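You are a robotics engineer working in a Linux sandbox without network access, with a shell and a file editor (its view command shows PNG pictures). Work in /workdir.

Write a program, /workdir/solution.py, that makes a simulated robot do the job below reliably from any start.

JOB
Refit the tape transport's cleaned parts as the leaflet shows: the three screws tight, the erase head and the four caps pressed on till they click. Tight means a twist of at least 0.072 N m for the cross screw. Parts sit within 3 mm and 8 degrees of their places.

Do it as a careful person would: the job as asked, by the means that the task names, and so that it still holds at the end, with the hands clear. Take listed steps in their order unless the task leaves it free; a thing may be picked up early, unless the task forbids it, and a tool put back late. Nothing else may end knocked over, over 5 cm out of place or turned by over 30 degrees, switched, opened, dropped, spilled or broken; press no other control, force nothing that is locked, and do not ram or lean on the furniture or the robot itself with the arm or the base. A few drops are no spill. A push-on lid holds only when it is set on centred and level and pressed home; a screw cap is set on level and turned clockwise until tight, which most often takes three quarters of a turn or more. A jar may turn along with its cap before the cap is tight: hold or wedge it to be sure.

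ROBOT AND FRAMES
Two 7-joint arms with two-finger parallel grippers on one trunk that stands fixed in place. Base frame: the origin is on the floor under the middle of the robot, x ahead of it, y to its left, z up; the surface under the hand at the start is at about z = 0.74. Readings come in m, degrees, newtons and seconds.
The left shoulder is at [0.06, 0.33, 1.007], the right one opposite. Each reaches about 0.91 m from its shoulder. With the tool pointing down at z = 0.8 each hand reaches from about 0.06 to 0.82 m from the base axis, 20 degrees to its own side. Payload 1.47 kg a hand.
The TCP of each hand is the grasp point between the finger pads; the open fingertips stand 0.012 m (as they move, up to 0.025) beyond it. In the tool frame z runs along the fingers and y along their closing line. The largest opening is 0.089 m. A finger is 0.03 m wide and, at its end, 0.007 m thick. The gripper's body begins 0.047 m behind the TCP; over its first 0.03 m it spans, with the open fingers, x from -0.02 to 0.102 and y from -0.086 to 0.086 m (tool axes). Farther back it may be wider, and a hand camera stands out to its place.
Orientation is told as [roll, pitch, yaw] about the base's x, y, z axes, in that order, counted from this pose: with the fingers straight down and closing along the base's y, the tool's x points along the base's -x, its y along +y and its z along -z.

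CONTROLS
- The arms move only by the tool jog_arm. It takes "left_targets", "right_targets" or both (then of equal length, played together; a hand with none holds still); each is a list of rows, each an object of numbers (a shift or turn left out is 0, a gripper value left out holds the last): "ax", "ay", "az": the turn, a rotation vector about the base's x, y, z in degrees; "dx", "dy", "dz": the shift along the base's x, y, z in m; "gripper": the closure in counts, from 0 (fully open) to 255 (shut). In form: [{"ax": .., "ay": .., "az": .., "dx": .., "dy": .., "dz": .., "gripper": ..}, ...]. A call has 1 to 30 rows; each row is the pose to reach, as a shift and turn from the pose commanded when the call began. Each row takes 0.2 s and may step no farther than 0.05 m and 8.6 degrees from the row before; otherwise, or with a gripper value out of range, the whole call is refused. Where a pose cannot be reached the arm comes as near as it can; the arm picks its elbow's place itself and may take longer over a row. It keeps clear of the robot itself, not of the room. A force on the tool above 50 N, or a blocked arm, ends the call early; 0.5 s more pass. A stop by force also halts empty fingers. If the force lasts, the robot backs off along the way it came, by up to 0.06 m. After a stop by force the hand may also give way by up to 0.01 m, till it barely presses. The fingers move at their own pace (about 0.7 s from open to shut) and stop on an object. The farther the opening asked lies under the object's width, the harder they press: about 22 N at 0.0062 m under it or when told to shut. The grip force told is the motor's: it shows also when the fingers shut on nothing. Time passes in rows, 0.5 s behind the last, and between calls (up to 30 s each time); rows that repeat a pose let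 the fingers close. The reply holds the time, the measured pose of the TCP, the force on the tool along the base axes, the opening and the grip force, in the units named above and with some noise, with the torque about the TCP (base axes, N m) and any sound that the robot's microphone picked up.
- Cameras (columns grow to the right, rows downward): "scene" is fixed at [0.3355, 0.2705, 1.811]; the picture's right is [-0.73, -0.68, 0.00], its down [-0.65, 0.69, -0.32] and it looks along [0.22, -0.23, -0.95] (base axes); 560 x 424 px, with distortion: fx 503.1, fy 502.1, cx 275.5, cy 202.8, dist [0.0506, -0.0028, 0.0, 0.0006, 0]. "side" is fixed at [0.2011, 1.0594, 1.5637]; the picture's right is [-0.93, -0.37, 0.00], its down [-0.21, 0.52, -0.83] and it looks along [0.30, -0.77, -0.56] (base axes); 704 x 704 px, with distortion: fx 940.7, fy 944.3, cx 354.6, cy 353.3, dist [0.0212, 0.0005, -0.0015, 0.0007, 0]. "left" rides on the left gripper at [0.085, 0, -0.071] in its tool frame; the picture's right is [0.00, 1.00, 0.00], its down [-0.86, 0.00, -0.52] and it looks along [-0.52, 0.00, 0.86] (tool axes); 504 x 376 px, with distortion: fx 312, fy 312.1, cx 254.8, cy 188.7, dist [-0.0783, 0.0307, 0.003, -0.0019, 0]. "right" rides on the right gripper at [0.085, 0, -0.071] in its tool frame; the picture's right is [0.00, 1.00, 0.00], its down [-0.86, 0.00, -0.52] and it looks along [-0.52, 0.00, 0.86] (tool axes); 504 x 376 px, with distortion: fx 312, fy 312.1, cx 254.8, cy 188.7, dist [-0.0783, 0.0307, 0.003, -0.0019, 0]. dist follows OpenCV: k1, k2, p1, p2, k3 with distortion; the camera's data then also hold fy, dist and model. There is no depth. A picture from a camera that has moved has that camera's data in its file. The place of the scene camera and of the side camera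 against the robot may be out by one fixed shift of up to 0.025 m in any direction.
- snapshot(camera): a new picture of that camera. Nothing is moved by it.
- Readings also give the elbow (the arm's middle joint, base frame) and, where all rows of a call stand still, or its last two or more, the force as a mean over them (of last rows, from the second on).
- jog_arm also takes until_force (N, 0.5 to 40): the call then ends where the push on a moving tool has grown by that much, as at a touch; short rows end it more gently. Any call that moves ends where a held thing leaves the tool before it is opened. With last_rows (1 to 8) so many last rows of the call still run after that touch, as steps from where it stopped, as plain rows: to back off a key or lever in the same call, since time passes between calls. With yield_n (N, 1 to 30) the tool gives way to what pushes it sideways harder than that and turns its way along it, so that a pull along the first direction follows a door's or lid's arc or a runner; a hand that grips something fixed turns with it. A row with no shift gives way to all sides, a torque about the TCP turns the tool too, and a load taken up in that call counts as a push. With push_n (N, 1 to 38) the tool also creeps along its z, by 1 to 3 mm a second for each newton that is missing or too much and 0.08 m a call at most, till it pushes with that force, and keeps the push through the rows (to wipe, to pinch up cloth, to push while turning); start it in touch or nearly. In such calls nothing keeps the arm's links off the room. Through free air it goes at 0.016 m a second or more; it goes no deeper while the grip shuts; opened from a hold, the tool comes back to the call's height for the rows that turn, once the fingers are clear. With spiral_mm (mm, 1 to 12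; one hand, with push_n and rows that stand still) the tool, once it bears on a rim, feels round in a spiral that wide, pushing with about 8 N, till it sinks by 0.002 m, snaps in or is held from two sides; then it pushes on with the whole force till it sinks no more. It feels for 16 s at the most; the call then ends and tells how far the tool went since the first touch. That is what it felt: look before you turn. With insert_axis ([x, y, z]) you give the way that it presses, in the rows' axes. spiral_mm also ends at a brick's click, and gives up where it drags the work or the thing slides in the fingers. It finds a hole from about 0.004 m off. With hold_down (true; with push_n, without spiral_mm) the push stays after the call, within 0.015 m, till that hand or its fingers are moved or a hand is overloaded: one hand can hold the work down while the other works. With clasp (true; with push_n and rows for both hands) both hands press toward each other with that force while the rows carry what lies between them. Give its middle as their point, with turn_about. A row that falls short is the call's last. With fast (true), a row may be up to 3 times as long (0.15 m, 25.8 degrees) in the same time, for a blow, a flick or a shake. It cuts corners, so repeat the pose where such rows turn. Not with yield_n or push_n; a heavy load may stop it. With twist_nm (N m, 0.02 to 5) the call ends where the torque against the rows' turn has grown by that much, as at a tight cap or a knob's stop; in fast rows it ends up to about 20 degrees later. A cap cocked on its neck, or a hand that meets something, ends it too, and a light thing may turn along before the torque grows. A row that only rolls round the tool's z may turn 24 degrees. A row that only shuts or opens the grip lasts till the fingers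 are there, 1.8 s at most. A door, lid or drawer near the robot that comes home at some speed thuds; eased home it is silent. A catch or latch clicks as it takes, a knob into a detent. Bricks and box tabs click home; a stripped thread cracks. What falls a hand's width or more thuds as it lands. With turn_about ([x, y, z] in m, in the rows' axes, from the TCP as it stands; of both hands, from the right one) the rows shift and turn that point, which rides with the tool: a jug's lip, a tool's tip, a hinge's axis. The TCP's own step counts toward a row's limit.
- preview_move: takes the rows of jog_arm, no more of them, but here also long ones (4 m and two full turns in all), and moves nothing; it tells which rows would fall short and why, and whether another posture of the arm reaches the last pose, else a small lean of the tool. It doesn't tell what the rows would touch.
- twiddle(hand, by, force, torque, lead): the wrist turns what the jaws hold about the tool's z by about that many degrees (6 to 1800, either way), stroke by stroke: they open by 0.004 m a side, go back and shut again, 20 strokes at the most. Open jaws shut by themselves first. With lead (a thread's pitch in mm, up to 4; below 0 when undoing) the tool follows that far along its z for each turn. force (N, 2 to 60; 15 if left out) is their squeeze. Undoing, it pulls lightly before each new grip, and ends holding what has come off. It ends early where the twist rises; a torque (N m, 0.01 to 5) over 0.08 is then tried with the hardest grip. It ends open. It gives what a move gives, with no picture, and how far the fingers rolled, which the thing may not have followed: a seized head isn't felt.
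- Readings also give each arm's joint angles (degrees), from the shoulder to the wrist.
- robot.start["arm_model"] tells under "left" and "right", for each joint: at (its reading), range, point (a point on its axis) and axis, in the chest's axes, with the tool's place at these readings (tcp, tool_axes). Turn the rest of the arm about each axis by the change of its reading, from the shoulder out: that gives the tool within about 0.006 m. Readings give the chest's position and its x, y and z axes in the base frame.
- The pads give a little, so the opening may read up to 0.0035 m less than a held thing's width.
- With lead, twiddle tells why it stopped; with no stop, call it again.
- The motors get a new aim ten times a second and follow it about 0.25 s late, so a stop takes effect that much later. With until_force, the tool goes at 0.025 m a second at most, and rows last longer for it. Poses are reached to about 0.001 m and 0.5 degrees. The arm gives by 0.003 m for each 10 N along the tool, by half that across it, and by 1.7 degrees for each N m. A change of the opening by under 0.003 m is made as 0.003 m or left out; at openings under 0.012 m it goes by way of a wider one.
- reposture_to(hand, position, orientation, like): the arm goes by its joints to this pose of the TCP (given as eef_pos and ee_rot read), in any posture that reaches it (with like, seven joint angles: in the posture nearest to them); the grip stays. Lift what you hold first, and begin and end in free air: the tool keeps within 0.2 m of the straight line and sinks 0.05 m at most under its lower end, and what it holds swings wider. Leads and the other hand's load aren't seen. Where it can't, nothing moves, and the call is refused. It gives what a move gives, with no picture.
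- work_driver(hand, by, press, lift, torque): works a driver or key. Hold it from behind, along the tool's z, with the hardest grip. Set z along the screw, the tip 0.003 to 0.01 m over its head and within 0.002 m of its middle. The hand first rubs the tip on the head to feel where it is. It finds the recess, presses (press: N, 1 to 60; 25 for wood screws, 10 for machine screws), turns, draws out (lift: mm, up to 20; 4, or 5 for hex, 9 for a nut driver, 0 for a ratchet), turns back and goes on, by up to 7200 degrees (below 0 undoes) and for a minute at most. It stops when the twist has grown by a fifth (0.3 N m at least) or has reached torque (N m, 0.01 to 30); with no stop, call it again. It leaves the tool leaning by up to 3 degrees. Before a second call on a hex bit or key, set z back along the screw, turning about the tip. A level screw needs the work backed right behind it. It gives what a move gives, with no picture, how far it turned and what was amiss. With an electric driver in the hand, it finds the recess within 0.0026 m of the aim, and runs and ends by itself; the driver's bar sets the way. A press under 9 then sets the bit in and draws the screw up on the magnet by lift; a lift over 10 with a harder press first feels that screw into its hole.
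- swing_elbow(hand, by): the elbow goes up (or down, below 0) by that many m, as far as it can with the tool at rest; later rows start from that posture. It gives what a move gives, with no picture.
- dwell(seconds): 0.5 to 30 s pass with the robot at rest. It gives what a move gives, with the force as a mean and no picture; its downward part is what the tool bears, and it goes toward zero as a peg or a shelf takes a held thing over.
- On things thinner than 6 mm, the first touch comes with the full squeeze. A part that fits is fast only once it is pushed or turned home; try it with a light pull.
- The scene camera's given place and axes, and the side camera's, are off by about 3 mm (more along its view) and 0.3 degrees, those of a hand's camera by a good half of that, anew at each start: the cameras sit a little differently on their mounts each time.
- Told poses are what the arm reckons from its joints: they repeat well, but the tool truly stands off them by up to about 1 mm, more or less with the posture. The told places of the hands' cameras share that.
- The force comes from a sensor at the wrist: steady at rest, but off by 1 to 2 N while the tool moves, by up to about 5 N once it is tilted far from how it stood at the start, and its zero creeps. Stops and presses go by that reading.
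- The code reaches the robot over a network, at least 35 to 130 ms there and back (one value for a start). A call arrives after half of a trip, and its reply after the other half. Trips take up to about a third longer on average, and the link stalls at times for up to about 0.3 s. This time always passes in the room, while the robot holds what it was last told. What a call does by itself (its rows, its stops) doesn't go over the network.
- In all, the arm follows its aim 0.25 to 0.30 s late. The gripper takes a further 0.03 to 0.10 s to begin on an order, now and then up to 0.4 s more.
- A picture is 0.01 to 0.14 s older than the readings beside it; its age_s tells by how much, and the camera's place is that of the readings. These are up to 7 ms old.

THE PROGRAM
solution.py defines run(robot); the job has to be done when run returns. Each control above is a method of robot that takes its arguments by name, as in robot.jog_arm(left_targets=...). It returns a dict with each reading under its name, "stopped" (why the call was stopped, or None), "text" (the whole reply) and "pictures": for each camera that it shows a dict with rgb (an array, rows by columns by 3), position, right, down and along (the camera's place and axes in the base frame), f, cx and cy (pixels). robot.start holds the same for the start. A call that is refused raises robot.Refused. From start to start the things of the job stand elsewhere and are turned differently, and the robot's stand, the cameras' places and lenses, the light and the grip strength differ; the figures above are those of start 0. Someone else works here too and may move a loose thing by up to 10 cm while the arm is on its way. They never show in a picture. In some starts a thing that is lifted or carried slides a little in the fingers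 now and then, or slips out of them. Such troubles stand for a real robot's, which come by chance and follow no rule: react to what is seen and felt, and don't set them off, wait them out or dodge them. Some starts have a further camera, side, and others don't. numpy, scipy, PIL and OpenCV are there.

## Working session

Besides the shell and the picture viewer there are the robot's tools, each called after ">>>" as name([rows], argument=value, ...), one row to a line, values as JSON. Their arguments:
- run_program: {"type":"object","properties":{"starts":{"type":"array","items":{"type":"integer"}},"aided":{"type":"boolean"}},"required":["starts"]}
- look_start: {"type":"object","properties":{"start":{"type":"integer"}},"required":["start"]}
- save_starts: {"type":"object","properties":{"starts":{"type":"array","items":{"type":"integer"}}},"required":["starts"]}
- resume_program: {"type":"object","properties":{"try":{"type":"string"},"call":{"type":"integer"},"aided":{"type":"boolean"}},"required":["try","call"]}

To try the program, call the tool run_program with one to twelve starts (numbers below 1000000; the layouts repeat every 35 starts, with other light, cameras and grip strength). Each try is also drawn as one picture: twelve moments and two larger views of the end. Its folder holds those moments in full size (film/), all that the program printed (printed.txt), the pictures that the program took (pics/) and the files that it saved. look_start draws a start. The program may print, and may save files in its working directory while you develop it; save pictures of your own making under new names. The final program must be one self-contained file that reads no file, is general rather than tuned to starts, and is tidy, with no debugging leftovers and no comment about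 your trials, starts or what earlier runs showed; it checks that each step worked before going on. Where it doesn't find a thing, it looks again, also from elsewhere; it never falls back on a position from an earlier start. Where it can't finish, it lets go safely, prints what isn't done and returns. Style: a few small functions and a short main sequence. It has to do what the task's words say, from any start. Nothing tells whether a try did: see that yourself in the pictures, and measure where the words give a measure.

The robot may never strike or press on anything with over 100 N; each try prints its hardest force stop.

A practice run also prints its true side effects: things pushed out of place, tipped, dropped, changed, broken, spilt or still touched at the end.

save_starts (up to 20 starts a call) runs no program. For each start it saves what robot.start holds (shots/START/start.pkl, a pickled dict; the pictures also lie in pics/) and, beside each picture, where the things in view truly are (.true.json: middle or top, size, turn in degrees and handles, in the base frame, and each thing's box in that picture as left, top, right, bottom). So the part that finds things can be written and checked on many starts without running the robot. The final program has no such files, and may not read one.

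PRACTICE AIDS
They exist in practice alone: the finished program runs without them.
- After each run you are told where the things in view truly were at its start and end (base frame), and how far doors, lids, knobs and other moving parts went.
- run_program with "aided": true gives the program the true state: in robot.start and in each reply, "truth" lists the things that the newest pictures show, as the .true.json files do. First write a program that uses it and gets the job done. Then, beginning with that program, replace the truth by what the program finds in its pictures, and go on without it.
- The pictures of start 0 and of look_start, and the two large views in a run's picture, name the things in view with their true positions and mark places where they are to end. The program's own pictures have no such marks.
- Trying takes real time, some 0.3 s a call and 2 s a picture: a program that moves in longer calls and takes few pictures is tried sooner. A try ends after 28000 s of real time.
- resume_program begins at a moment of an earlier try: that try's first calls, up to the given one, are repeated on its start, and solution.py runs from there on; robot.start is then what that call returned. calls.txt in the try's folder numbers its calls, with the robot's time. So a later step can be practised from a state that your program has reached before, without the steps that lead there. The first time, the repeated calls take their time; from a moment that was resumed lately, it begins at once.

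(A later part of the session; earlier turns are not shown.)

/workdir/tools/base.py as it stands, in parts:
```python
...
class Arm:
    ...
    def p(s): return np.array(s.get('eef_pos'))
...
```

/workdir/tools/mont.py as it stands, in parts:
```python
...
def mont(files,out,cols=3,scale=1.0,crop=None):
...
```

View /workdir/runs/004_start0/film.png

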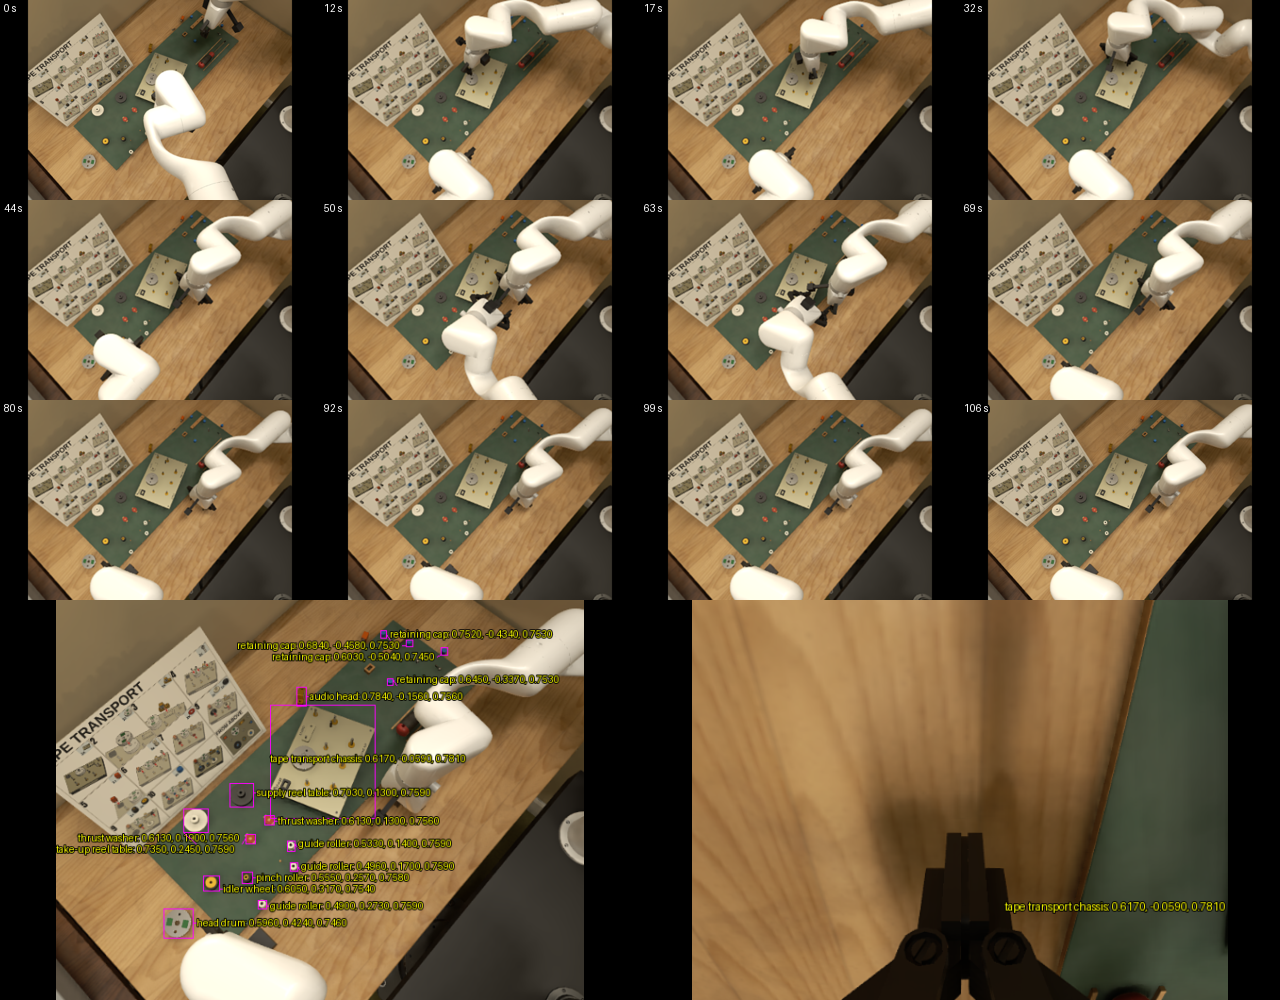

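```bash
cd /workdir; cat > tools/ld.py <<'E'
import pickle,glob,numpy as np,cv2
def load(run,pat='*'):
    out=[]
    for f in sorted(glob.glob(f'/workdir/runs/{run}*/snap_{pat}.pkl')):
        r=pickle.load(open(f,'rb')); (cam,p),=r['pictures'].items(); p['cam']=cam; p['r']=r; p['file']=f; out.append(p)
    return out
def bgr(p,gamma=1): return (255*(p['rgb'][...,::-1]/255.)**gamma).astype(np.uint8)
E
python3 - <<'E'
import sys; sys.path.insert(0,'tools')
from ld import *; from mont import mont
P=[p for p in load('004','*fing')]
print(len(P))
mont([bgr(P[i],.55) for i in (0,3,4,6,7,8)],'v/a.png',3,1.25)
E
```

```text
9
```

View /workdir/v/a.png

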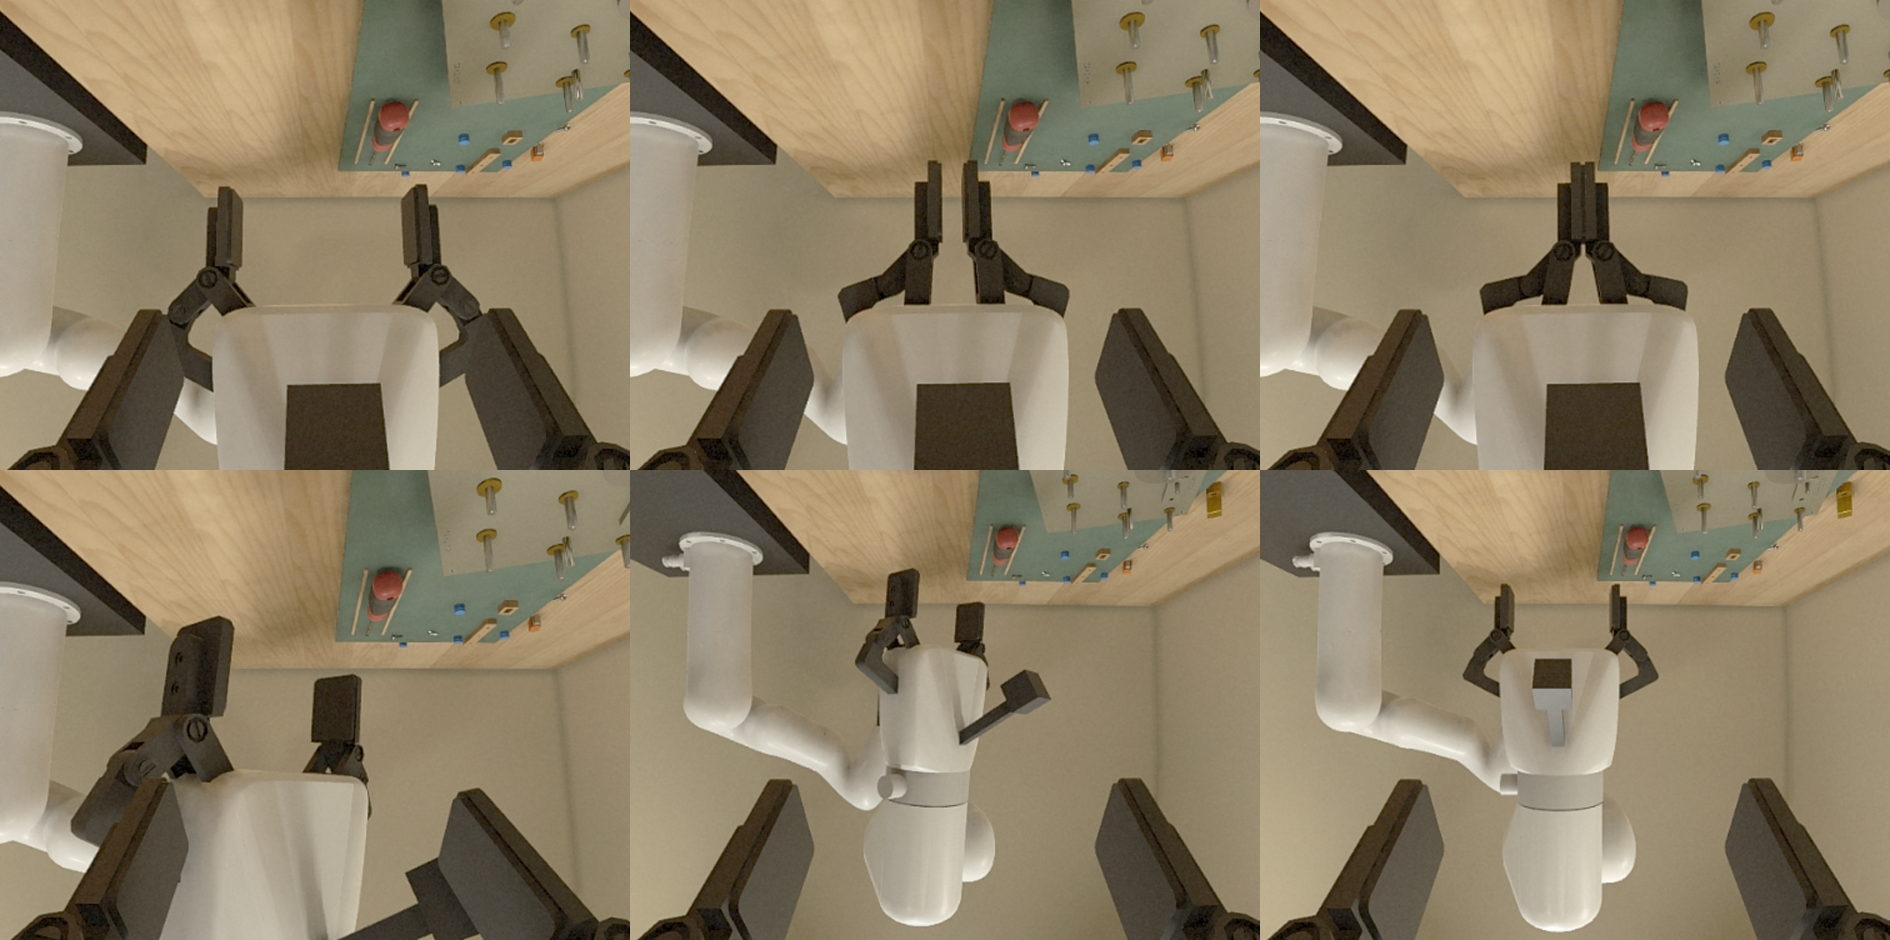

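```bash
cd /workdir; cat >> tools/ld.py <<'E'
from scipy.spatial.transform import Rotation as Rot
def K(p): return np.array([[p['f'],0,p['cx']],[0,p['fy'],p['cy']],[0,0,1]])
def proj(p,X):
    R=np.array([p['right'],p['down'],p['along']]); c=(np.asarray(X,float)-p['position'])@R.T
    x,y=c[...,0]/c[...,2],c[...,1]/c[...,2]; k1,k2,p1,p2,_=p['dist']; r=x*x+y*y; g=1+k1*r+k2*r*r
    return np.stack([p['f']*(x*g+2*p1*x*y+p2*(r+2*x*x))+p['cx'],p['fy']*(y*g+p1*(r+2*y*y)+2*p2*x*y)+p['cy']],-1)
def ortho(p,o,u,v,w,h,res,gamma=.7):
    a,b=np.meshgrid(np.arange(-w/2,w/2,res),np.arange(h/2,-h/2,-res))
    uv=proj(p,np.array(o)+a[...,None]*np.array(u)+b[...,None]*np.array(v)).astype(np.float32)
    return cv2.remap(bgr(p,gamma),uv[...,0],uv[...,1],cv2.INTER_CUBIC)
def grid(im,w,h,res,step=.01):
    im=im.copy();o=im.copy()
    for k in range(-30,31):
        x=int(round((k*step+w/2)/res));y=int(round((h/2-k*step)/res))
        cv2.line(o,(x,0),(x,im.shape[0]),(255,255,0) if k%5 else (0,0,255),1);cv2.line(o,(0,y),(im.shape[1],y),(255,255,0) if k%5 else (0,0,255),1)
    return cv2.addWeighted(im,.75,o,.25,0)
def ray(p,uv):
    x=cv2.undistortPoints(np.array([[uv]],float),K(p),np.array(p['dist']))[0,0]
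    return p['position'],x[0]*p['right']+x[1]*p['down']+p['along']
def tri(rs):
    A=0;b=0
    for o,v in rs:
        v=v/np.linalg.norm(v);M=np.eye(3)-np.outer(v,v);A=A+M;b=b+M@o
    return np.linalg.solve(A,b)
E
python3 - <<'E'
import sys; sys.path.insert(0,'tools')
from ld import *; from mont import mont
P=load('004','*ch')
a=np.radians(-69);u=np.array([np.cos(a),np.sin(a),0]);v=np.array([-u[1],u[0],0])
best=[]
for z in np.arange(.768,.816,.001):
    I=np.array([ortho(p,[.617,-.059,z],u,v,.2,.15,.0005).astype(float) for p in P])
    g=np.linalg.norm(np.gradient(np.median(I,0).mean(-1)),axis=0); best.append((round(z,3),round((g**2).mean(),1)))
print(best)
z=max(best,key=lambda b:b[1])[0]
I=np.array([ortho(p,[.617,-.059,z],u,v,.26,.19,.0002) for p in P])
cv2.imwrite('v/a.png',grid(np.median(I,0).astype(np.uint8),.26,.19,.0002))
E
```

```text
[(np.float64(0.768), np.float64(7.3)), (np.float64(0.769), np.float64(7.7)), (np.float64(0.77), np.float64(8.1)), (np.float64(0.771), np.float64(8.5)), (np.float64(0.772), np.float64(9.1)), (np.float64(0.773), np.float64(9.8)), (np.float64(0.774), np.float64(10.3)), (np.float64(0.775), np.float64(10.6)), (np.float64(0.776), np.float64(10.9)), (np.float64(0.777), np.float64(11.8)), (np.float64(0.778), np.float64(12.8)), (np.float64(0.779), np.float64(14.0)), (np.float64(0.78), np.float64(14.2)), (np.float64(0.781), np.float64(13.5)), (np.float64(0.782), np.float64(13.4)), (np.float64(0.783), np.float64(13.5)), (np.float64(0.784), np.float64(13.8)), (np.float64(0.785), np.float64(13.7)), (np.float64(0.786), np.float64(13.4)), (np.float64(0.787), np.float64(12.9)), (np.float64(0.788), np.float64(12.6)), (np.float64(0.789), np.float64(12.7)), (np.float64(0.79), np.float64(12.7)), (np.float64(0.791), np.float64(12.5)), (np.float64(0.792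), np.float64(12.7)), (np.float64(0.793), np.float64(13.2)), (np.float64(0.794), np.float64(13.9)), (np.float64(0.795), np.float64(13.8)), (np.float64(0.796), np.float64(12.8)), (np.float64(0.797), np.float64(12.0)), (np.float64(0.798), np.float64(11.4)), (np.float64(0.799), np.float64(11.5)), (np.float64(0.8), np.float64(10.8)), (np.float64(0.801), np.float64(10.4)), (np.float64(0.802), np.float64(10.3)), (np.float64(0.803), np.float64(10.3)), (np.float64(0.804), np.float64(10.4)), (np.float64(0.805), np.float64(10.5)), (np.float64(0.806), np.float64(10.5)), (np.float64(0.807), np.float64(10.6)), (np.float64(0.808), np.float64(10.7)), (np.float64(0.809), np.float64(10.8)), (np.float64(0.81), np.float64(10.7)), (np.float64(0.811), np.float64(10.7)), (np.float64(0.812), np.float64(10.6)), (np.float64(0.813), np.float64(10.4)), (np.float64(0.814), np.float64(10.4)), (np.float64(0.815), np.float64(10.6))]
```

View /workdir/v/a.png

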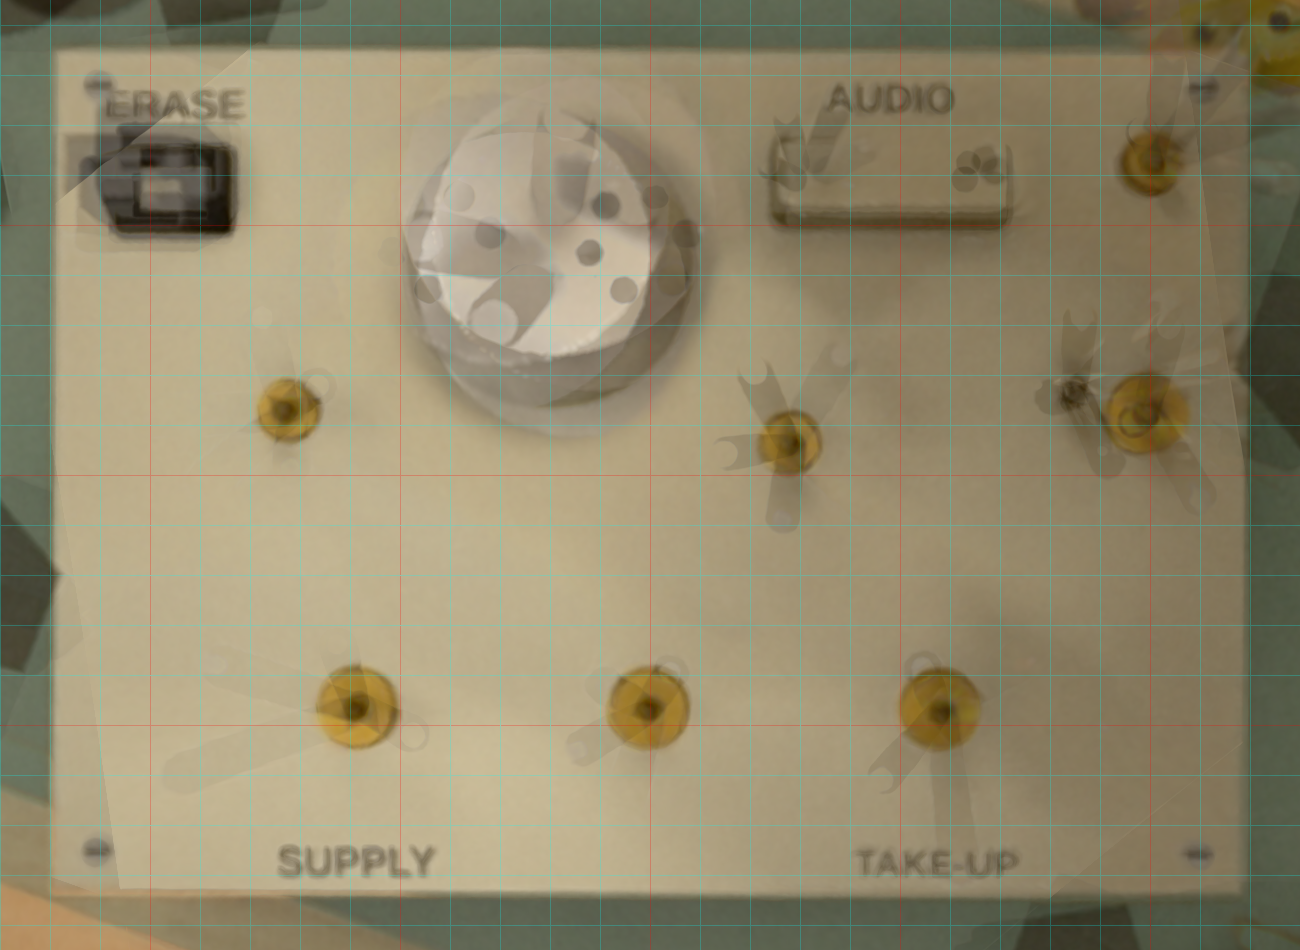

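```bash
cd /workdir
mkdir -p src; cat > src/00_head.py <<'E'
"""Refits the cleaned parts of a tape transport in the order of its leaflet."""
import itertools

import cv2
import numpy as np
from scipy.spatial.transform import Rotation

MM = 0.001
X, Y, Z = np.eye(3)


class Trouble(Exception):
    """A step did not work out; the message says what was seen or felt."""


# ---------------------------------------------------------------- poses

def turn(axis, degrees):
    """The pose that only turns about an axis."""
    out = np.eye(4)
    out[:3, :3] = Rotation.from_rotvec(np.asarray(axis, float) * degrees, degrees=True).as_matrix()
    return out


def shift(vector):
    """The pose that only shifts."""
    out = np.eye(4)
    out[:3, 3] = vector
    return out


def apply(pose, points):
    return points @ pose[:3, :3].T + pose[:3, 3]


def inverse(pose):
    return np.linalg.inv(pose)


def unit(vectors):
    return vectors / np.maximum(np.linalg.norm(vectors, axis=-1, keepdims=True), 1e-12)


def difference(start, goal):
    """Shift and rotation vector (radians), both in base axes, that lead from one pose to another."""
    spin = Rotation.from_matrix(goal[:3, :3] @ start[:3, :3].T).as_rotvec()
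    return np.r_[goal[:3, 3] - start[:3, 3], spin]


def moved(pose, step):
    """The pose after a step as difference() gives it."""
    out = shift(pose[:3, 3] + step[:3])
    out[:3, :3] = Rotation.from_rotvec(step[3:]).as_matrix() @ pose[:3, :3]
    return out


def angle(a, b):
    """Degrees between two directions."""
    return np.degrees(np.arccos(np.clip(unit(a) @ unit(b), -1, 1)))

E
cat > exarm.py <<'E'
import pickle,time
DOWN=turn(Y,180)
CAMERA=np.array([.085,0,-.071]); AXIS=np.array([-.518,0,.855])
class Arm:
    def __init__(s,robot,side):
        s.robot,s.side,s.reply=robot,side,robot.start
        m=robot.start['arm_model'][side]; chest=shift(robot.start['chest position']); chest[:3,:3]=np.array(robot.start['chest axes']).T
        s.points=apply(chest,np.array(m['point'])); s.axes=unit(np.array(m['axis'])@chest[:3,:3].T); s.zero=np.array(m['at']); s.range=np.array(m['range'])
        s.tool=s.pose
    def read(s,k): return np.array(s.reply[s.side+'_'+k])
    @property
    def pose(s):
        r,p,y=s.read('ee_rot'); return shift(s.read('eef_pos'))@turn(Z,y)@turn(Y,p)@turn(X,r)@DOWN
    def chain(s,q):
        Rs=Rotation.from_rotvec(s.axes*np.radians(q-s.zero)[:,None]).as_matrix(); T=np.eye(4); P=[];A=[]
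        for R,p,a in zip(Rs,s.points,s.axes):
            P.append(apply(T,p));A.append(T[:3,:3]@a); L=shift(p-R@p); L[:3,:3]=R; T=T@L
        return T@s.tool,np.array(P),np.array(A)
    def solve(s,goal):
        d=goal[:3,3]-s.points[0]; az=np.degrees(np.arctan2(d[1],d[0]))*s.axes[0][2]
        q=np.array([az,10,0,90,0,80,0.])
        for i in range(60):
            T,P,A=s.chain(q); e=difference(T,goal); e[3:]*=.3
            if np.linalg.norm(e)<1e-4 and abs(q[2])<1: break
            J=np.vstack([np.cross(A,T[:3,3]-P).T,.3*A.T,np.eye(7)[2]*.05]); e=np.r_[e,-.05*np.radians(q[2])]
            dq=np.linalg.solve(J.T@J+1e-4*np.eye(7),J.T@e); q=q+np.degrees(dq)*min(1,.5/np.abs(dq).max())
        q=(q+180)%360-180
        return q,np.linalg.norm(e[:6])
    def jog(s,steps,g=None,**k):
        rows=[dict(zip(('dx','dy','dz','ax','ay','az'),map(float,np.r_[st[:3],np.degrees(st[3:])]))) for st in steps]
        if g is not None:
            for r in rows: r['gripper']=g
        s.reply=s.robot.jog_arm(**{s.side+'_targets':rows},**k); return s.reply
    def go(s,goal,g=None,step=.04,hold=0,**k):
        d=difference(s.pose,goal); n=int(max(1,np.ceil(np.linalg.norm(d[:3])/step),np.ceil(np.degrees(np.linalg.norm(d[3:]))/8)))
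        return s.jog([d*i/n for i in list(range(1,n+1))+[n]*hold],g,**k)
    def repost(s,goal):
        q,e=s.solve(goal); rpy=Rotation.from_matrix((goal@DOWN)[:3,:3]).as_euler('xyz',degrees=True)
        s.reply=s.robot.reposture_to(hand=s.side,position=[float(x) for x in goal[:3,3]],orientation=[float(x) for x in rpy],like=[float(x) for x in q])
    def show(s,goal):
        d=difference(goal,s.pose); print(s.side,s.reply['t'],'err',(d[:3]*1e3).round(1),np.degrees(d[3:]).round(1),s.read('joint angles'),s.solve(goal)[0].round(),(np.linalg.norm(s.chain(s.read('joint angles'))[0][:3,3]-s.pose[:3,3])*1e3).round(1),s.reply['stopped'])
N=[0]
def snap(robot,cam,tag=''):
    r=robot.snapshot(camera=cam); p=r['pictures'][cam]
    pickle.dump({k:v for k,v in r.items()},open(f'snap_{N[0]:03d}_{tag}.pkl','wb')); N[0]+=1
    return p
def lookpose(pt,yaw,dist,tilt=0):
    return shift(pt)@turn(Z,yaw)@turn(Y,tilt)@DOWN@shift(-CAMERA-dist*AXIS)
E
cat > ex1.py <<'E'
def run(robot):
    L=Arm(robot,'left');R=Arm(robot,'right'); t=time.time()
    for a,s in ((L,1),(R,-1)):
        g=shift([.42,.33*s,1.03])@DOWN; a.go(g)
        g=lookpose([.5,.44*s-.02,.745],180,.3,31); a.repost(g); a.show(g)
    for a,ys in ((L,(.42,.12)),(R,(-.46,-.16))):
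        for x,y in ((.5,ys[0]),(.5,ys[1]),(.74,ys[1]),(.74,ys[0])):
            g=lookpose([x,y,.745],180,.3,31); a.go(g,255); a.show(g); snap(robot,a.side,'sv')
    g=lookpose([.6,-.4,.745],180,.3,0)
    R.go(g); R.show(g)
    for i in range(3): R.go(g); R.show(g)
    print(time.time()-t)
E
cat src/00_head.py exarm.py ex1.py > solution.py
```

```text
(no output)
```

>>> run_program(starts=[0,1,2,3])

```text
start 0: the program ran to its end; ended at 30 s after 24 calls; force stops 0; side effects: none; picture: runs/005_start0/film.png
truly, at the start (base frame, m): tape transport chassis middle [0.617, -0.059, 0.781], turned -69.0 degrees; thrust washer middle [0.613, 0.13, 0.756], turned -90.0 degrees; supply reel table middle [0.703, 0.13, 0.759], turned -90.0 degrees; thrust washer middle [0.613, 0.19, 0.756], turned -90.0 degrees; take-up reel table middle [0.735, 0.245, 0.759], turned -172.0 degrees; idler wheel middle [0.605, 0.317, 0.754], turned -103.0 degrees; pinch roller middle [0.555, 0.257, 0.758], turned -121.0 degrees; guide roller middle [0.496, 0.17, 0.759], turned 86.0 degrees; guide roller middle [0.533, 0.14, 0.759], turned -141.0 degrees; guide roller middle [0.49, 0.273, 0.759], turned 42.0 degrees; head drum middle [0.596, 0.424, 0.746], turned 125.0 degrees; audio head middle [0.784, -0.156, 0.756], turned -55.0 degrees; retaining cap middle [0.684, -0.458, 0.753], turned 41.0 degrees; retaining cap middle [0.752, -0.434, 0.753], turned -28.0 degrees; retaining cap middle [0.645, -0.337, 0.753], turned 158.0 degrees; retaining cap middle [0.603, -0.504, 0.745], turned -23.0 degrees
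truly, at the end (base frame, m): tape transport chassis middle [0.617, -0.059, 0.781], turned -69.0 degrees; thrust washer middle [0.613, 0.13, 0.756], turned -90.0 degrees; supply reel table middle [0.703, 0.13, 0.759], turned -90.0 degrees; thrust washer middle [0.613, 0.19, 0.756], turned -90.0 degrees; take-up reel table middle [0.735, 0.245, 0.759], turned -172.0 degrees; idler wheel middle [0.605, 0.317, 0.754], turned -103.0 degrees; pinch roller middle [0.555, 0.257, 0.758], turned -121.0 degrees; guide roller middle [0.496, 0.17, 0.759], turned 86.0 degrees; guide roller middle [0.533, 0.14, 0.759], turned -141.0 degrees; guide roller middle [0.49, 0.273, 0.759], turned 42.0 degrees; head drum middle [0.596, 0.424, 0.746], turned 125.0 degrees; audio head middle [0.784, -0.156, 0.756], turned -55.0 degrees; retaining cap middle [0.684, -0.458, 0.753], turned 41.0 degrees; retaining cap middle [0.752, -0.434, 0.753], turned -28.0 degrees; retaining cap middle [0.645, -0.337, 0.753], turned 158.0 degrees; retaining cap middle [0.603, -0.504, 0.745], turned -23.0 degrees
left 5.3 err [ 0.2 -0.1 -0.5] [-0.1  0.  -0.2] [-12.5 -24.8  -0.2 157.8  21.8  17.8 -31.8] [-13. -25.  -0. 158.  22.  18. -32.] 0.3 None
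right 9.5 err [-0.2  0.4 -0.1] [ 0.1 -0.1 -0. ] [-16.9 -22.1  -1.8 154.9  27.7  19.6 -42.6] [-19. -22.  -0. 155.  29.  20. -43.] 0.6 None
left 10.7 err [-0.   0.1  0.4] [0.  0.  0.2] [-12.9 -25.    0.2 157.8  21.5  17.9 -31.2] [-13. -25.  -0. 158.  22.  18. -32.] 0.4 None
left 13.0 err [-0.3  0.2  0. ] [ 0.3 -0.   0.1] [-23.3 -25.4  56.3 148.1   9.9  20.6  26.7] [ 30. -14.   0. 146. -37.  25.  61.] 0.2 None
left 15.1 err [-0.2  0.   0.1] [ 0.1 -0.  -0. ] [-121.6  -32.   135.7  100.6   20.9   27.2    8.2] [ 20.  24.  -0. 101. -22.  27.  37.] 0.6 None
left 17.5 err [ 0.3  0.1 -0.3] [ 0.1 -0.  -0. ] [-152.4  -24.2  140.8  107.4   41.1   27.2  -37.7] [ -8.  19.   0. 110.  12.  21. -18.] 0.6 None
right 18.9 err [-0.2  0.  -0.1] [ 0.  -0.2  0.1] [-16.9 -22.1  -1.8 154.9  27.5  19.6 -42.7] [-19. -22.  -0. 155.  29.  20. -43.] 0.9 None
right 21.1 err [-0.  -0.3 -0.5] [ 0.   0.3 -0.2] [-23.3 -28.6  52.6 151.7  20.6  20.3  13.6] [ 24. -18.   0. 151. -34.  23.  53.] 0.5 None
right 23.3 err [ 0.8 -0.2  0.5] [ 0.   0.3 -0.1] [-123.3  -30.1  134.5  103.6   23.9   26.3    2.1] [ 16.  22.  -0. 104. -19.  25.  31.] 0.2 None
right 25.7 err [-0.8 -0.1  0.4] [ 0.  -0.3  0.1] [-153.4  -26.9  136.4  104.9   48.5   31.1  -46.1] [-12.  20.   0. 107.  16.  23. -25.] 1.6 None
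right 27.3 err [ 0.5 -0.1 -0.8] [-0.1 -0.   0.3] [-152.2  -39.8  130.4   80.7   30.5   73.4  -24. ] [-7. 30.  0. 82.  0. 68. -7.] 0.3 None
right 28.0 err [ 0.  -0.3  1. ] [ 0.   0.1 -0.3] [-153.   -39.   131.8   80.8   29.3   73.2  -22.9] [-7. 30.  0. 82.  0. 68. -7.] 0.3 None
right 28.8 err [-0.9  0.8 -0.3] [0.  0.  0.3] [-152.8  -38.9  131.9   81.2   29.2   72.9  -23.3] [-7. 30.  0. 82.  0. 68. -7.] 0.6 None
right 29.6 err [ 0.8 -0.3 -0.1] [ 0.   0.  -0.3] [-153.1  -39.2  131.8   80.6   29.5   73.2  -22.9] [-7. 30.  0. 82.  0. 68. -7.] 0.5 None
48.88639497756958

start 1: the program ran to its end; ended at 32 s after 24 calls; force stops 0; side effects: none; picture: runs/005_start1/film.png
truly, at the start (base frame, m): tape transport chassis middle [0.72, -0.118, 0.781], turned 96.0 degrees; thrust washer middle [0.663, 0.08, 0.756], turned -90.0 degrees; supply reel table middle [0.728, 0.134, 0.759], turned 110.0 degrees; thrust washer middle [0.663, 0.14, 0.756], turned -90.0 degrees; take-up reel table middle [0.707, 0.374, 0.751], turned 150.0 degrees; idler wheel middle [0.713, 0.203, 0.754], turned 171.0 degrees; pinch roller middle [0.606, 0.14, 0.758], turned -116.0 degrees; guide roller middle [0.36, 0.08, 0.751], turned 160.0 degrees; guide roller middle [0.537, -0.073, 0.759], turned 140.0 degrees; guide roller middle [0.576, -0.062, 0.759], turned 138.0 degrees; head drum middle [0.637, 0.241, 0.754], turned -79.0 degrees; audio head middle [0.825, -0.524, 0.761], turned -30.0 degrees; retaining cap middle [0.679, -0.444, 0.753], turned -83.0 degrees; retaining cap middle [0.784, -0.44, 0.753], turned 92.0 degrees; retaining cap middle [0.724, -0.517, 0.753], turned -70.0 degrees; retaining cap middle [0.673, -0.413, 0.753], turned -74.0 degrees
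truly, at the end (base frame, m): tape transport chassis middle [0.72, -0.118, 0.781], turned 96.0 degrees; thrust washer middle [0.663, 0.08, 0.756], turned -90.0 degrees; supply reel table middle [0.728, 0.134, 0.759], turned 110.0 degrees; thrust washer middle [0.663, 0.14, 0.756], turned -90.0 degrees; take-up reel table middle [0.707, 0.374, 0.751], turned 150.0 degrees; idler wheel middle [0.713, 0.203, 0.754], turned 171.0 degrees; pinch roller middle [0.606, 0.14, 0.758], turned -116.0 degrees; guide roller middle [0.36, 0.08, 0.751], turned 160.0 degrees; guide roller middle [0.537, -0.073, 0.759], turned 140.0 degrees; guide roller middle [0.576, -0.062, 0.759], turned 138.0 degrees; head drum middle [0.637, 0.241, 0.754], turned -79.0 degrees; audio head middle [0.825, -0.524, 0.761], turned -30.0 degrees; retaining cap middle [0.679, -0.444, 0.753], turned -83.0 degrees; retaining cap middle [0.784, -0.44, 0.753], turned 92.0 degrees; retaining cap middle [0.724, -0.517, 0.753], turned -70.0 degrees; retaining cap middle [0.673, -0.413, 0.753], turned -74.0 degrees
left 5.1 err [-0.5  0.1 -0.4] [-0.1 -0.1 -0.1] [-11.2 -25.   -1.8 158.   20.2  17.6 -30.7] [-13. -25.  -0. 158.  22.  18. -31.] 1.2 None
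right 12.4 err [ 0.2  0.  -0.2] [-0.1  0.2  0. ] [-17.5 -22.   -1.2 154.7  27.3  19.9 -42.3] [-19. -22.  -0. 155.  29.  20. -44.] 0.9 None
left 13.2 err [0.5 0.3 0.8] [-0.  -0.1 -0.1] [-11.2 -24.9  -1.8 157.8  20.1  17.7 -30.8] [-13. -25.  -0. 158.  22.  18. -31.] 0.8 None
left 15.4 err [-0.1 -0.7 -0.1] [0.2 0.1 0.2] [-23.8 -25.4  56.9 147.9  10.2  20.7  26.7] [ 30. -14.   0. 146. -37.  25.  61.] 0.5 None
left 17.5 err [0.6 0.8 0.5] [0.1 0.2 0.2] [-121.8  -32.1  135.7  100.3   20.7   27.6    8.4] [ 20.  24.  -0. 101. -22.  27.  37.] 1.5 None
left 20.5 err [ 0.1 -1.5 -1.4] [-0.3 -0.1 -0.4] [-152.6  -24.2  141.   107.4   41.8   27.2  -38.4] [ -8.  19.   0. 110.  12.  21. -18.] 1.8 None
right 21.3 err [ 0.1 -0.5  0.3] [ 0.2 -0.3 -0.1] [-17.1 -22.2  -1.7 154.9  28.1  19.5 -42.9] [-19. -22.  -0. 155.  29.  20. -44.] 0.7 None
right 23.6 err [-0.5  0.8 -0.7] [-0.3  0.1 -0.2] [-23.4 -28.9  53.  151.7  20.4  20.2  13.9] [ 24. -19.   0. 151. -34.  22.  53.] 1.2 None
right 25.7 err [ 0.2 -0.2  0.9] [-0.1  0.1  0.2] [-123.2  -29.8  134.6  103.9   24.    25.9    1.7] [ 16.  22.  -0. 105. -20.  25.  31.] 1.5 None
right 28.2 err [-0.2 -0.9  0.2] [ 0.2 -0.1  0. ] [-154.8  -26.6  137.9  104.7   47.1   31.   -45.1] [-12.  20.   0. 108.  16.  23. -25.] 1.4 None
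right 29.6 err [ 0.   1.1 -0.3] [-0.1 -0.1 -0.2] [-152.6  -39.1  131.6   81.    29.5   72.9  -23. ] [-7. 30.  0. 82. -0. 68. -7.] 1.0 None
right 30.4 err [ 0.4 -0.2  0.2] [ 0.   0.  -0.1] [-153.   -39.2  131.7   80.6   29.6   73.3  -23.1] [-7. 30.  0. 82. -0. 68. -7.] 0.8 None
right 31.2 err [ 0.1  0.  -0.1] [0.1 0.  0.4] [-152.9  -39.1  131.7   80.9   29.5   73.1  -23.7] [-7. 30.  0. 82. -0. 68. -7.] 0.1 None
right 31.9 err [ 0.  -0.4 -0.4] [ 0.   0.  -0.1] [-152.9  -39.2  131.6   80.8   29.6   73.2  -23.2] [-7. 30.  0. 82. -0. 68. -7.] 0.5 None
50.25945019721985

start 2: the program ran to its end; ended at 32 s after 24 calls; force stops 0; side effects: none; picture: runs/005_start2/film.png
truly, at the start (base frame, m): tape transport chassis middle [0.663, -0.16, 0.781], turned -90.0 degrees; thrust washer middle [0.613, 0.03, 0.756], turned -90.0 degrees; supply reel table middle [0.706, 0.053, 0.759], turned -96.0 degrees; thrust washer middle [0.613, 0.09, 0.756], turned -90.0 degrees; take-up reel table middle [0.689, 0.146, 0.759], turned 87.0 degrees; idler wheel middle [0.694, 0.326, 0.746], turned 53.0 degrees; pinch roller middle [0.584, -0.01, 0.758], turned 66.0 degrees; guide roller middle [0.463, -0.138, 0.751], turned 108.0 degrees; guide roller middle [0.536, 0.029, 0.759], turned 171.0 degrees; guide roller middle [0.498, 0.194, 0.759], turned -166.0 degrees; head drum middle [0.703, 0.22, 0.754], turned -90.0 degrees; audio head middle [0.683, -0.318, 0.764], turned -15.0 degrees; retaining cap middle [0.669, -0.468, 0.753], turned -152.0 degrees; retaining cap middle [0.782, -0.473, 0.745], turned 115.0 degrees; retaining cap middle [0.664, -0.608, 0.745], turned -161.0 degrees; retaining cap middle [0.595, -0.337, 0.753], turned 107.0 degrees
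truly, at the end (base frame, m): tape transport chassis middle [0.663, -0.16, 0.781], turned -90.0 degrees; thrust washer middle [0.613, 0.03, 0.756], turned -90.0 degrees; supply reel table middle [0.706, 0.053, 0.759], turned -96.0 degrees; thrust washer middle [0.613, 0.09, 0.756], turned -90.0 degrees; take-up reel table middle [0.689, 0.146, 0.759], turned 87.0 degrees; idler wheel middle [0.694, 0.326, 0.746], turned 53.0 degrees; pinch roller middle [0.584, -0.01, 0.758], turned 66.0 degrees; guide roller middle [0.463, -0.138, 0.751], turned 108.0 degrees; guide roller middle [0.536, 0.029, 0.759], turned 171.0 degrees; guide roller middle [0.498, 0.194, 0.759], turned -166.0 degrees; head drum middle [0.703, 0.22, 0.754], turned -90.0 degrees; audio head middle [0.683, -0.318, 0.764], turned -15.0 degrees; retaining cap middle [0.669, -0.468, 0.753], turned -152.0 degrees; retaining cap middle [0.782, -0.473, 0.745], turned 115.0 degrees; retaining cap middle [0.664, -0.608, 0.745], turned -161.0 degrees; retaining cap middle [0.595, -0.337, 0.753], turned 107.0 degrees
left 5.5 err [-0.5  0.2 -0.3] [-0.   0.1  0.2] [-1.290e+01 -2.500e+01  1.000e-01  1.579e+02  2.150e+01  1.800e+01
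 -3.140e+01] [-13. -25.  -0. 158.  22.  18. -32.] 0.3 None
right 11.1 err [-0.1 -0.2 -0.2] [ 0.3  0.1 -0.1] [-17.3 -22.   -1.6 154.6  27.7  20.1 -42.6] [-19. -22.  -0. 155.  29.  20. -43.] 0.7 None
left 12.4 err [-0.  -0.1 -0.1] [ 0.1  0.1 -0.4] [-12.5 -24.9  -0.3 157.7  21.6  18.1 -32.1] [-13. -25.  -0. 158.  22.  18. -32.] 0.8 None
left 14.6 err [ 0.1 -0.4  0.7] [-0.1 -0.3  0.3] [-23.3 -25.4  56.4 148.2   9.9  20.2  27.1] [ 30. -14.   0. 146. -37.  25.  61.] 0.7 None
left 16.6 err [ 0.3  0.2 -0.5] [ 0.1 -0.1  0.1] [-121.6  -32.1  135.7  100.7   20.7   27.     8.5] [ 19.  24.  -0. 101. -22.  27.  37.] 0.5 None
left 19.6 err [ 0.2 -1.2 -0.2] [-0.2  0.1 -0.2] [-151.9  -24.4  140.2  107.1   41.7   27.8  -38.1] [ -8.  19.   0. 110.  12.  21. -18.] 1.2 None
right 21.0 err [0.1 0.3 0.2] [-0.3 -0.2 -0.1] [-17.4 -22.2  -1.1 155.   27.4  19.4 -42.2] [-19. -22.  -0. 155.  29.  20. -43.] 0.6 None
right 23.2 err [-0.4  1.1 -0.1] [-0.2  0.2  0.1] [-23.  -28.6  52.4 151.7  19.9  20.2  14.1] [ 25. -19.   0. 151. -34.  23.  53.] 0.9 None
right 25.4 err [ 0.2 -1.6  0. ] [-0.   0.2  0.1] [-123.4  -29.9  134.7  103.9   24.2   26.     1.5] [ 16.  22.  -0. 104. -19.  25.  31.] 0.9 None
right 27.8 err [ 0.2 -0.4  0.5] [-0.1 -0.3  0. ] [-155.2  -26.4  138.6  104.8   46.7   30.3  -45. ] [-12.  20.   0. 108.  16.  23. -25.] 1.2 None
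right 29.3 err [-0.3  1.1 -0.5] [-0.1 -0.1 -0.2] [-152.8  -38.7  132.1   81.3   29.1   72.6  -22.8] [-7. 30.  0. 82. -0. 68. -7.] 0.6 None
right 30.1 err [ 0.4 -0.9  0.4] [-0.  -0.1 -0.2] [-153.1  -38.9  132.2   80.9   29.2   72.9  -22.9] [-7. 30.  0. 82. -0. 68. -7.] 1.5 None
right 30.9 err [-0.2  0.5 -0.7] [0.2 0.4 0.3] [-153.4  -39.1  132.4   80.4   29.2   73.5  -23.3] [-7. 30.  0. 82. -0. 68. -7.] 1.0 None
right 31.7 err [0.6 0.2 0.3] [-0.  -0.1 -0.2] [-153.   -39.   132.1   80.8   29.2   73.   -22.8] [-7. 30.  0. 82. -0. 68. -7.] 1.0 None
48.82386016845703

start 3: the program ran to its end; ended at 30 s after 24 calls; force stops 0; side effects: none; picture: runs/005_start3/film.png
truly, at the start (base frame, m): tape transport chassis middle [0.644, 0.005, 0.781], turned 2.0 degrees; thrust washer middle [0.613, 0.18, 0.756], turned -90.0 degrees; supply reel table middle [0.692, 0.176, 0.759], turned -135.0 degrees; thrust washer middle [0.613, 0.24, 0.756], turned -90.0 degrees; take-up reel table middle [0.703, 0.275, 0.759], turned -90.0 degrees; idler wheel middle [0.556, 0.44, 0.746], turned -81.0 degrees; pinch roller middle [0.627, 0.307, 0.758], turned 39.0 degrees; guide roller middle [0.466, -0.01, 0.751], turned 52.0 degrees; guide roller middle [0.525, 0.385, 0.759], turned -180.0 degrees; guide roller middle [0.503, 0.324, 0.759], turned -84.0 degrees; head drum middle [0.73, 0.385, 0.754], turned -63.0 degrees; audio head middle [0.604, -0.277, 0.764], turned -77.0 degrees; retaining cap middle [0.779, -0.235, 0.745], turned 109.0 degrees; retaining cap middle [0.751, -0.377, 0.753], turned 9.0 degrees; retaining cap middle [0.607, -0.456, 0.745], turned 90.0 degrees; retaining cap middle [0.582, -0.115, 0.753], turned -30.0 degrees
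truly, at the end (base frame, m): tape transport chassis middle [0.644, 0.005, 0.781], turned 2.0 degrees; thrust washer middle [0.613, 0.18, 0.756], turned -90.0 degrees; supply reel table middle [0.692, 0.176, 0.759], turned -135.0 degrees; thrust washer middle [0.613, 0.24, 0.756], turned -90.0 degrees; take-up reel table middle [0.703, 0.275, 0.759], turned -90.0 degrees; idler wheel middle [0.556, 0.44, 0.746], turned -81.0 degrees; pinch roller middle [0.627, 0.307, 0.758], turned 39.0 degrees; guide roller middle [0.466, -0.01, 0.751], turned 52.0 degrees; guide roller middle [0.525, 0.385, 0.759], turned -180.0 degrees; guide roller middle [0.503, 0.324, 0.759], turned -84.0 degrees; head drum middle [0.73, 0.385, 0.754], turned -63.0 degrees; audio head middle [0.604, -0.277, 0.764], turned -77.0 degrees; retaining cap middle [0.779, -0.235, 0.745], turned 109.0 degrees; retaining cap middle [0.751, -0.377, 0.753], turned 9.0 degrees; retaining cap middle [0.607, -0.456, 0.745], turned 90.0 degrees; retaining cap middle [0.582, -0.115, 0.753], turned -30.0 degrees
left 5.3 err [-0.1  0.4 -0.3] [0.1 0.2 0.1] [-12.3 -24.9  -0.5 157.8  20.5  18.  -30.7] [-13. -25.  -0. 158.  22.  18. -32.] 0.4 None
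right 9.9 err [-0.2 -0.1  0. ] [ 0.3  0.1 -0.1] [-17.5 -22.   -1.3 154.6  28.   20.2 -42.8] [-19. -22.  -0. 155.  29.  20. -43.] 1.0 None
left 11.2 err [-0.2 -0.6  0.4] [ 0.1 -0.1 -0. ] [-12.1 -25.1  -0.7 158.   20.7  17.7 -30.9] [-13. -25.  -0. 158.  22.  18. -32.] 0.9 None
left 13.6 err [ 0.1 -0.4 -0.1] [-0.2 -0.   0.2] [-22.8 -25.   55.7 148.2   9.4  20.3  27.3] [ 30. -14.   0. 146. -37.  25.  61.] 0.7 None
left 15.5 err [0.8 1.2 0.5] [-0.1  0.  -0.2] [-122.   -31.9  136.   100.7   21.1   27.1    7.7] [ 20.  24.  -0. 101. -22.  27.  37.] 0.9 None
left 18.6 err [-1.  -1.7 -0.6] [-0.2 -0.2 -0.3] [-152.6  -23.8  141.2  107.8   41.2   26.9  -38. ] [ -8.  19.   0. 110.  12.  21. -18.] 0.9 None
right 19.5 err [-0.   0.2  0.1] [-0.4  0.1  0.1] [-17.9 -22.1  -0.7 154.8  27.2  19.6 -42.3] [-19. -22.  -0. 155.  29.  20. -43.] 1.1 None
right 21.8 err [-0.2  0.2 -0.5] [-0.1  0.  -0.1] [-23.2 -28.7  52.7 151.9  20.4  19.9  13.8] [ 25. -19.   0. 151. -34.  23.  53.] 0.7 None
right 24.0 err [ 0.7 -0.9  0.6] [ 0.   0.1 -0. ] [-123.2  -30.   134.5  103.8   24.1   25.9    1.9] [ 16.  22.  -0. 105. -20.  25.  31.] 0.9 None
right 26.3 err [0.2 0.6 0. ] [ 0.3 -0.2  0. ] [-155.2  -26.4  138.5  104.8   47.    30.7  -44.9] [-12.  20.   0. 108.  16.  23. -25.] 0.5 None
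right 27.8 err [-0.8 -0.7  0.3] [-0.1 -0.   0. ] [-152.9  -38.8  131.9   81.2   29.    72.8  -23.1] [-7. 30.  0. 82.  0. 68. -7.] 1.2 None
right 28.6 err [ 0.4  0.4 -0.4] [0.  0.  0.1] [-153.1  -39.1  132.1   80.8   29.2   73.   -23.1] [-7. 30.  0. 82.  0. 68. -7.] 1.1 None
right 29.5 err [ 0.4  0.4 -0.3] [0.  0.  0.1] [-153.1  -39.   132.1   80.8   29.2   73.   -23.1] [-7. 30.  0. 82.  0. 68. -7.] 0.8 None
right 30.3 err [-0.7 -0.2  0.1] [0.  0.  0.1] [-152.9  -38.8  132.    81.1   29.2   73.   -23.2] [-7. 30.  0. 82.  0. 68. -7.] 0.9 None
48.08550691604614
```

```bash
cd /workdir; ls runs
```

```text
003_start0
004_start0
005_start0
005_start1
005_start2
005_start3
```

```bash
cd /workdir
cat >> exarm.py <<'E'
import builtins
def print(*a,**k):
    with open('log.txt','a') as f: builtins.print(*a,file=f,**k)
np.set_printoptions(suppress=True,linewidth=200,precision=4)
E
cat > ex1.py <<'E'
def run(robot):
    L=Arm(robot,'left');R=Arm(robot,'right'); t=time.time()
    for a,s in ((L,1),(R,-1)):
        g=shift([.42,.33*s,1.03])@DOWN; a.go(g)
        g=lookpose([.5,.44*s-.02,.745],180,.3,31); a.repost(g); a.show(g)
    for a,ys in ((L,(.42,.12)),(R,(-.46,-.16))):
        for x,y in ((.5,ys[0]),(.5,ys[1]),(.74,ys[1]),(.74,ys[0])):
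            g=lookpose([x,y,.745],180,.3,31); a.go(g,255); a.show(g); snap(robot,a.side,'sv')
    g=lookpose([.68,-.3,.745],180,.3,0)
    R.repost(g); R.show(g)
    for i in range(3): R.reply=robot.dwell(seconds=.5); R.show(g)
    print('zero rows')
    for i in range(4): R.jog([np.zeros(6)]); R.show(g)
    print('0.3mm')
    for i in range(4): R.jog([np.eye(6)[0]*.0003]); g=shift([.0003,0,0])@g; R.show(g)
    print('0.3mm hold')
    for i in range(4): R.jog([np.eye(6)[0]*.0003]*3); g=shift([.0003,0,0])@g; R.show(g)
    print('10mm down until')
    for i in range(4): R.jog([np.eye(6)[2]*-.002*k for k in range(1,6)],until_force=4); g=shift([0,0,-.01])@g; R.show(g)
    print('lateral')
    for i in range(4): R.jog([np.eye(6)[1]*.02*k for k in range(1,4)]); g=shift([0,.06,0])@g; R.show(g); R.reply=robot.dwell(seconds=.5); R.show(g)
    print(time.time()-t)
E
cat src/00_head.py exarm.py ex1.py > solution.py
```

```text
(no output)
```

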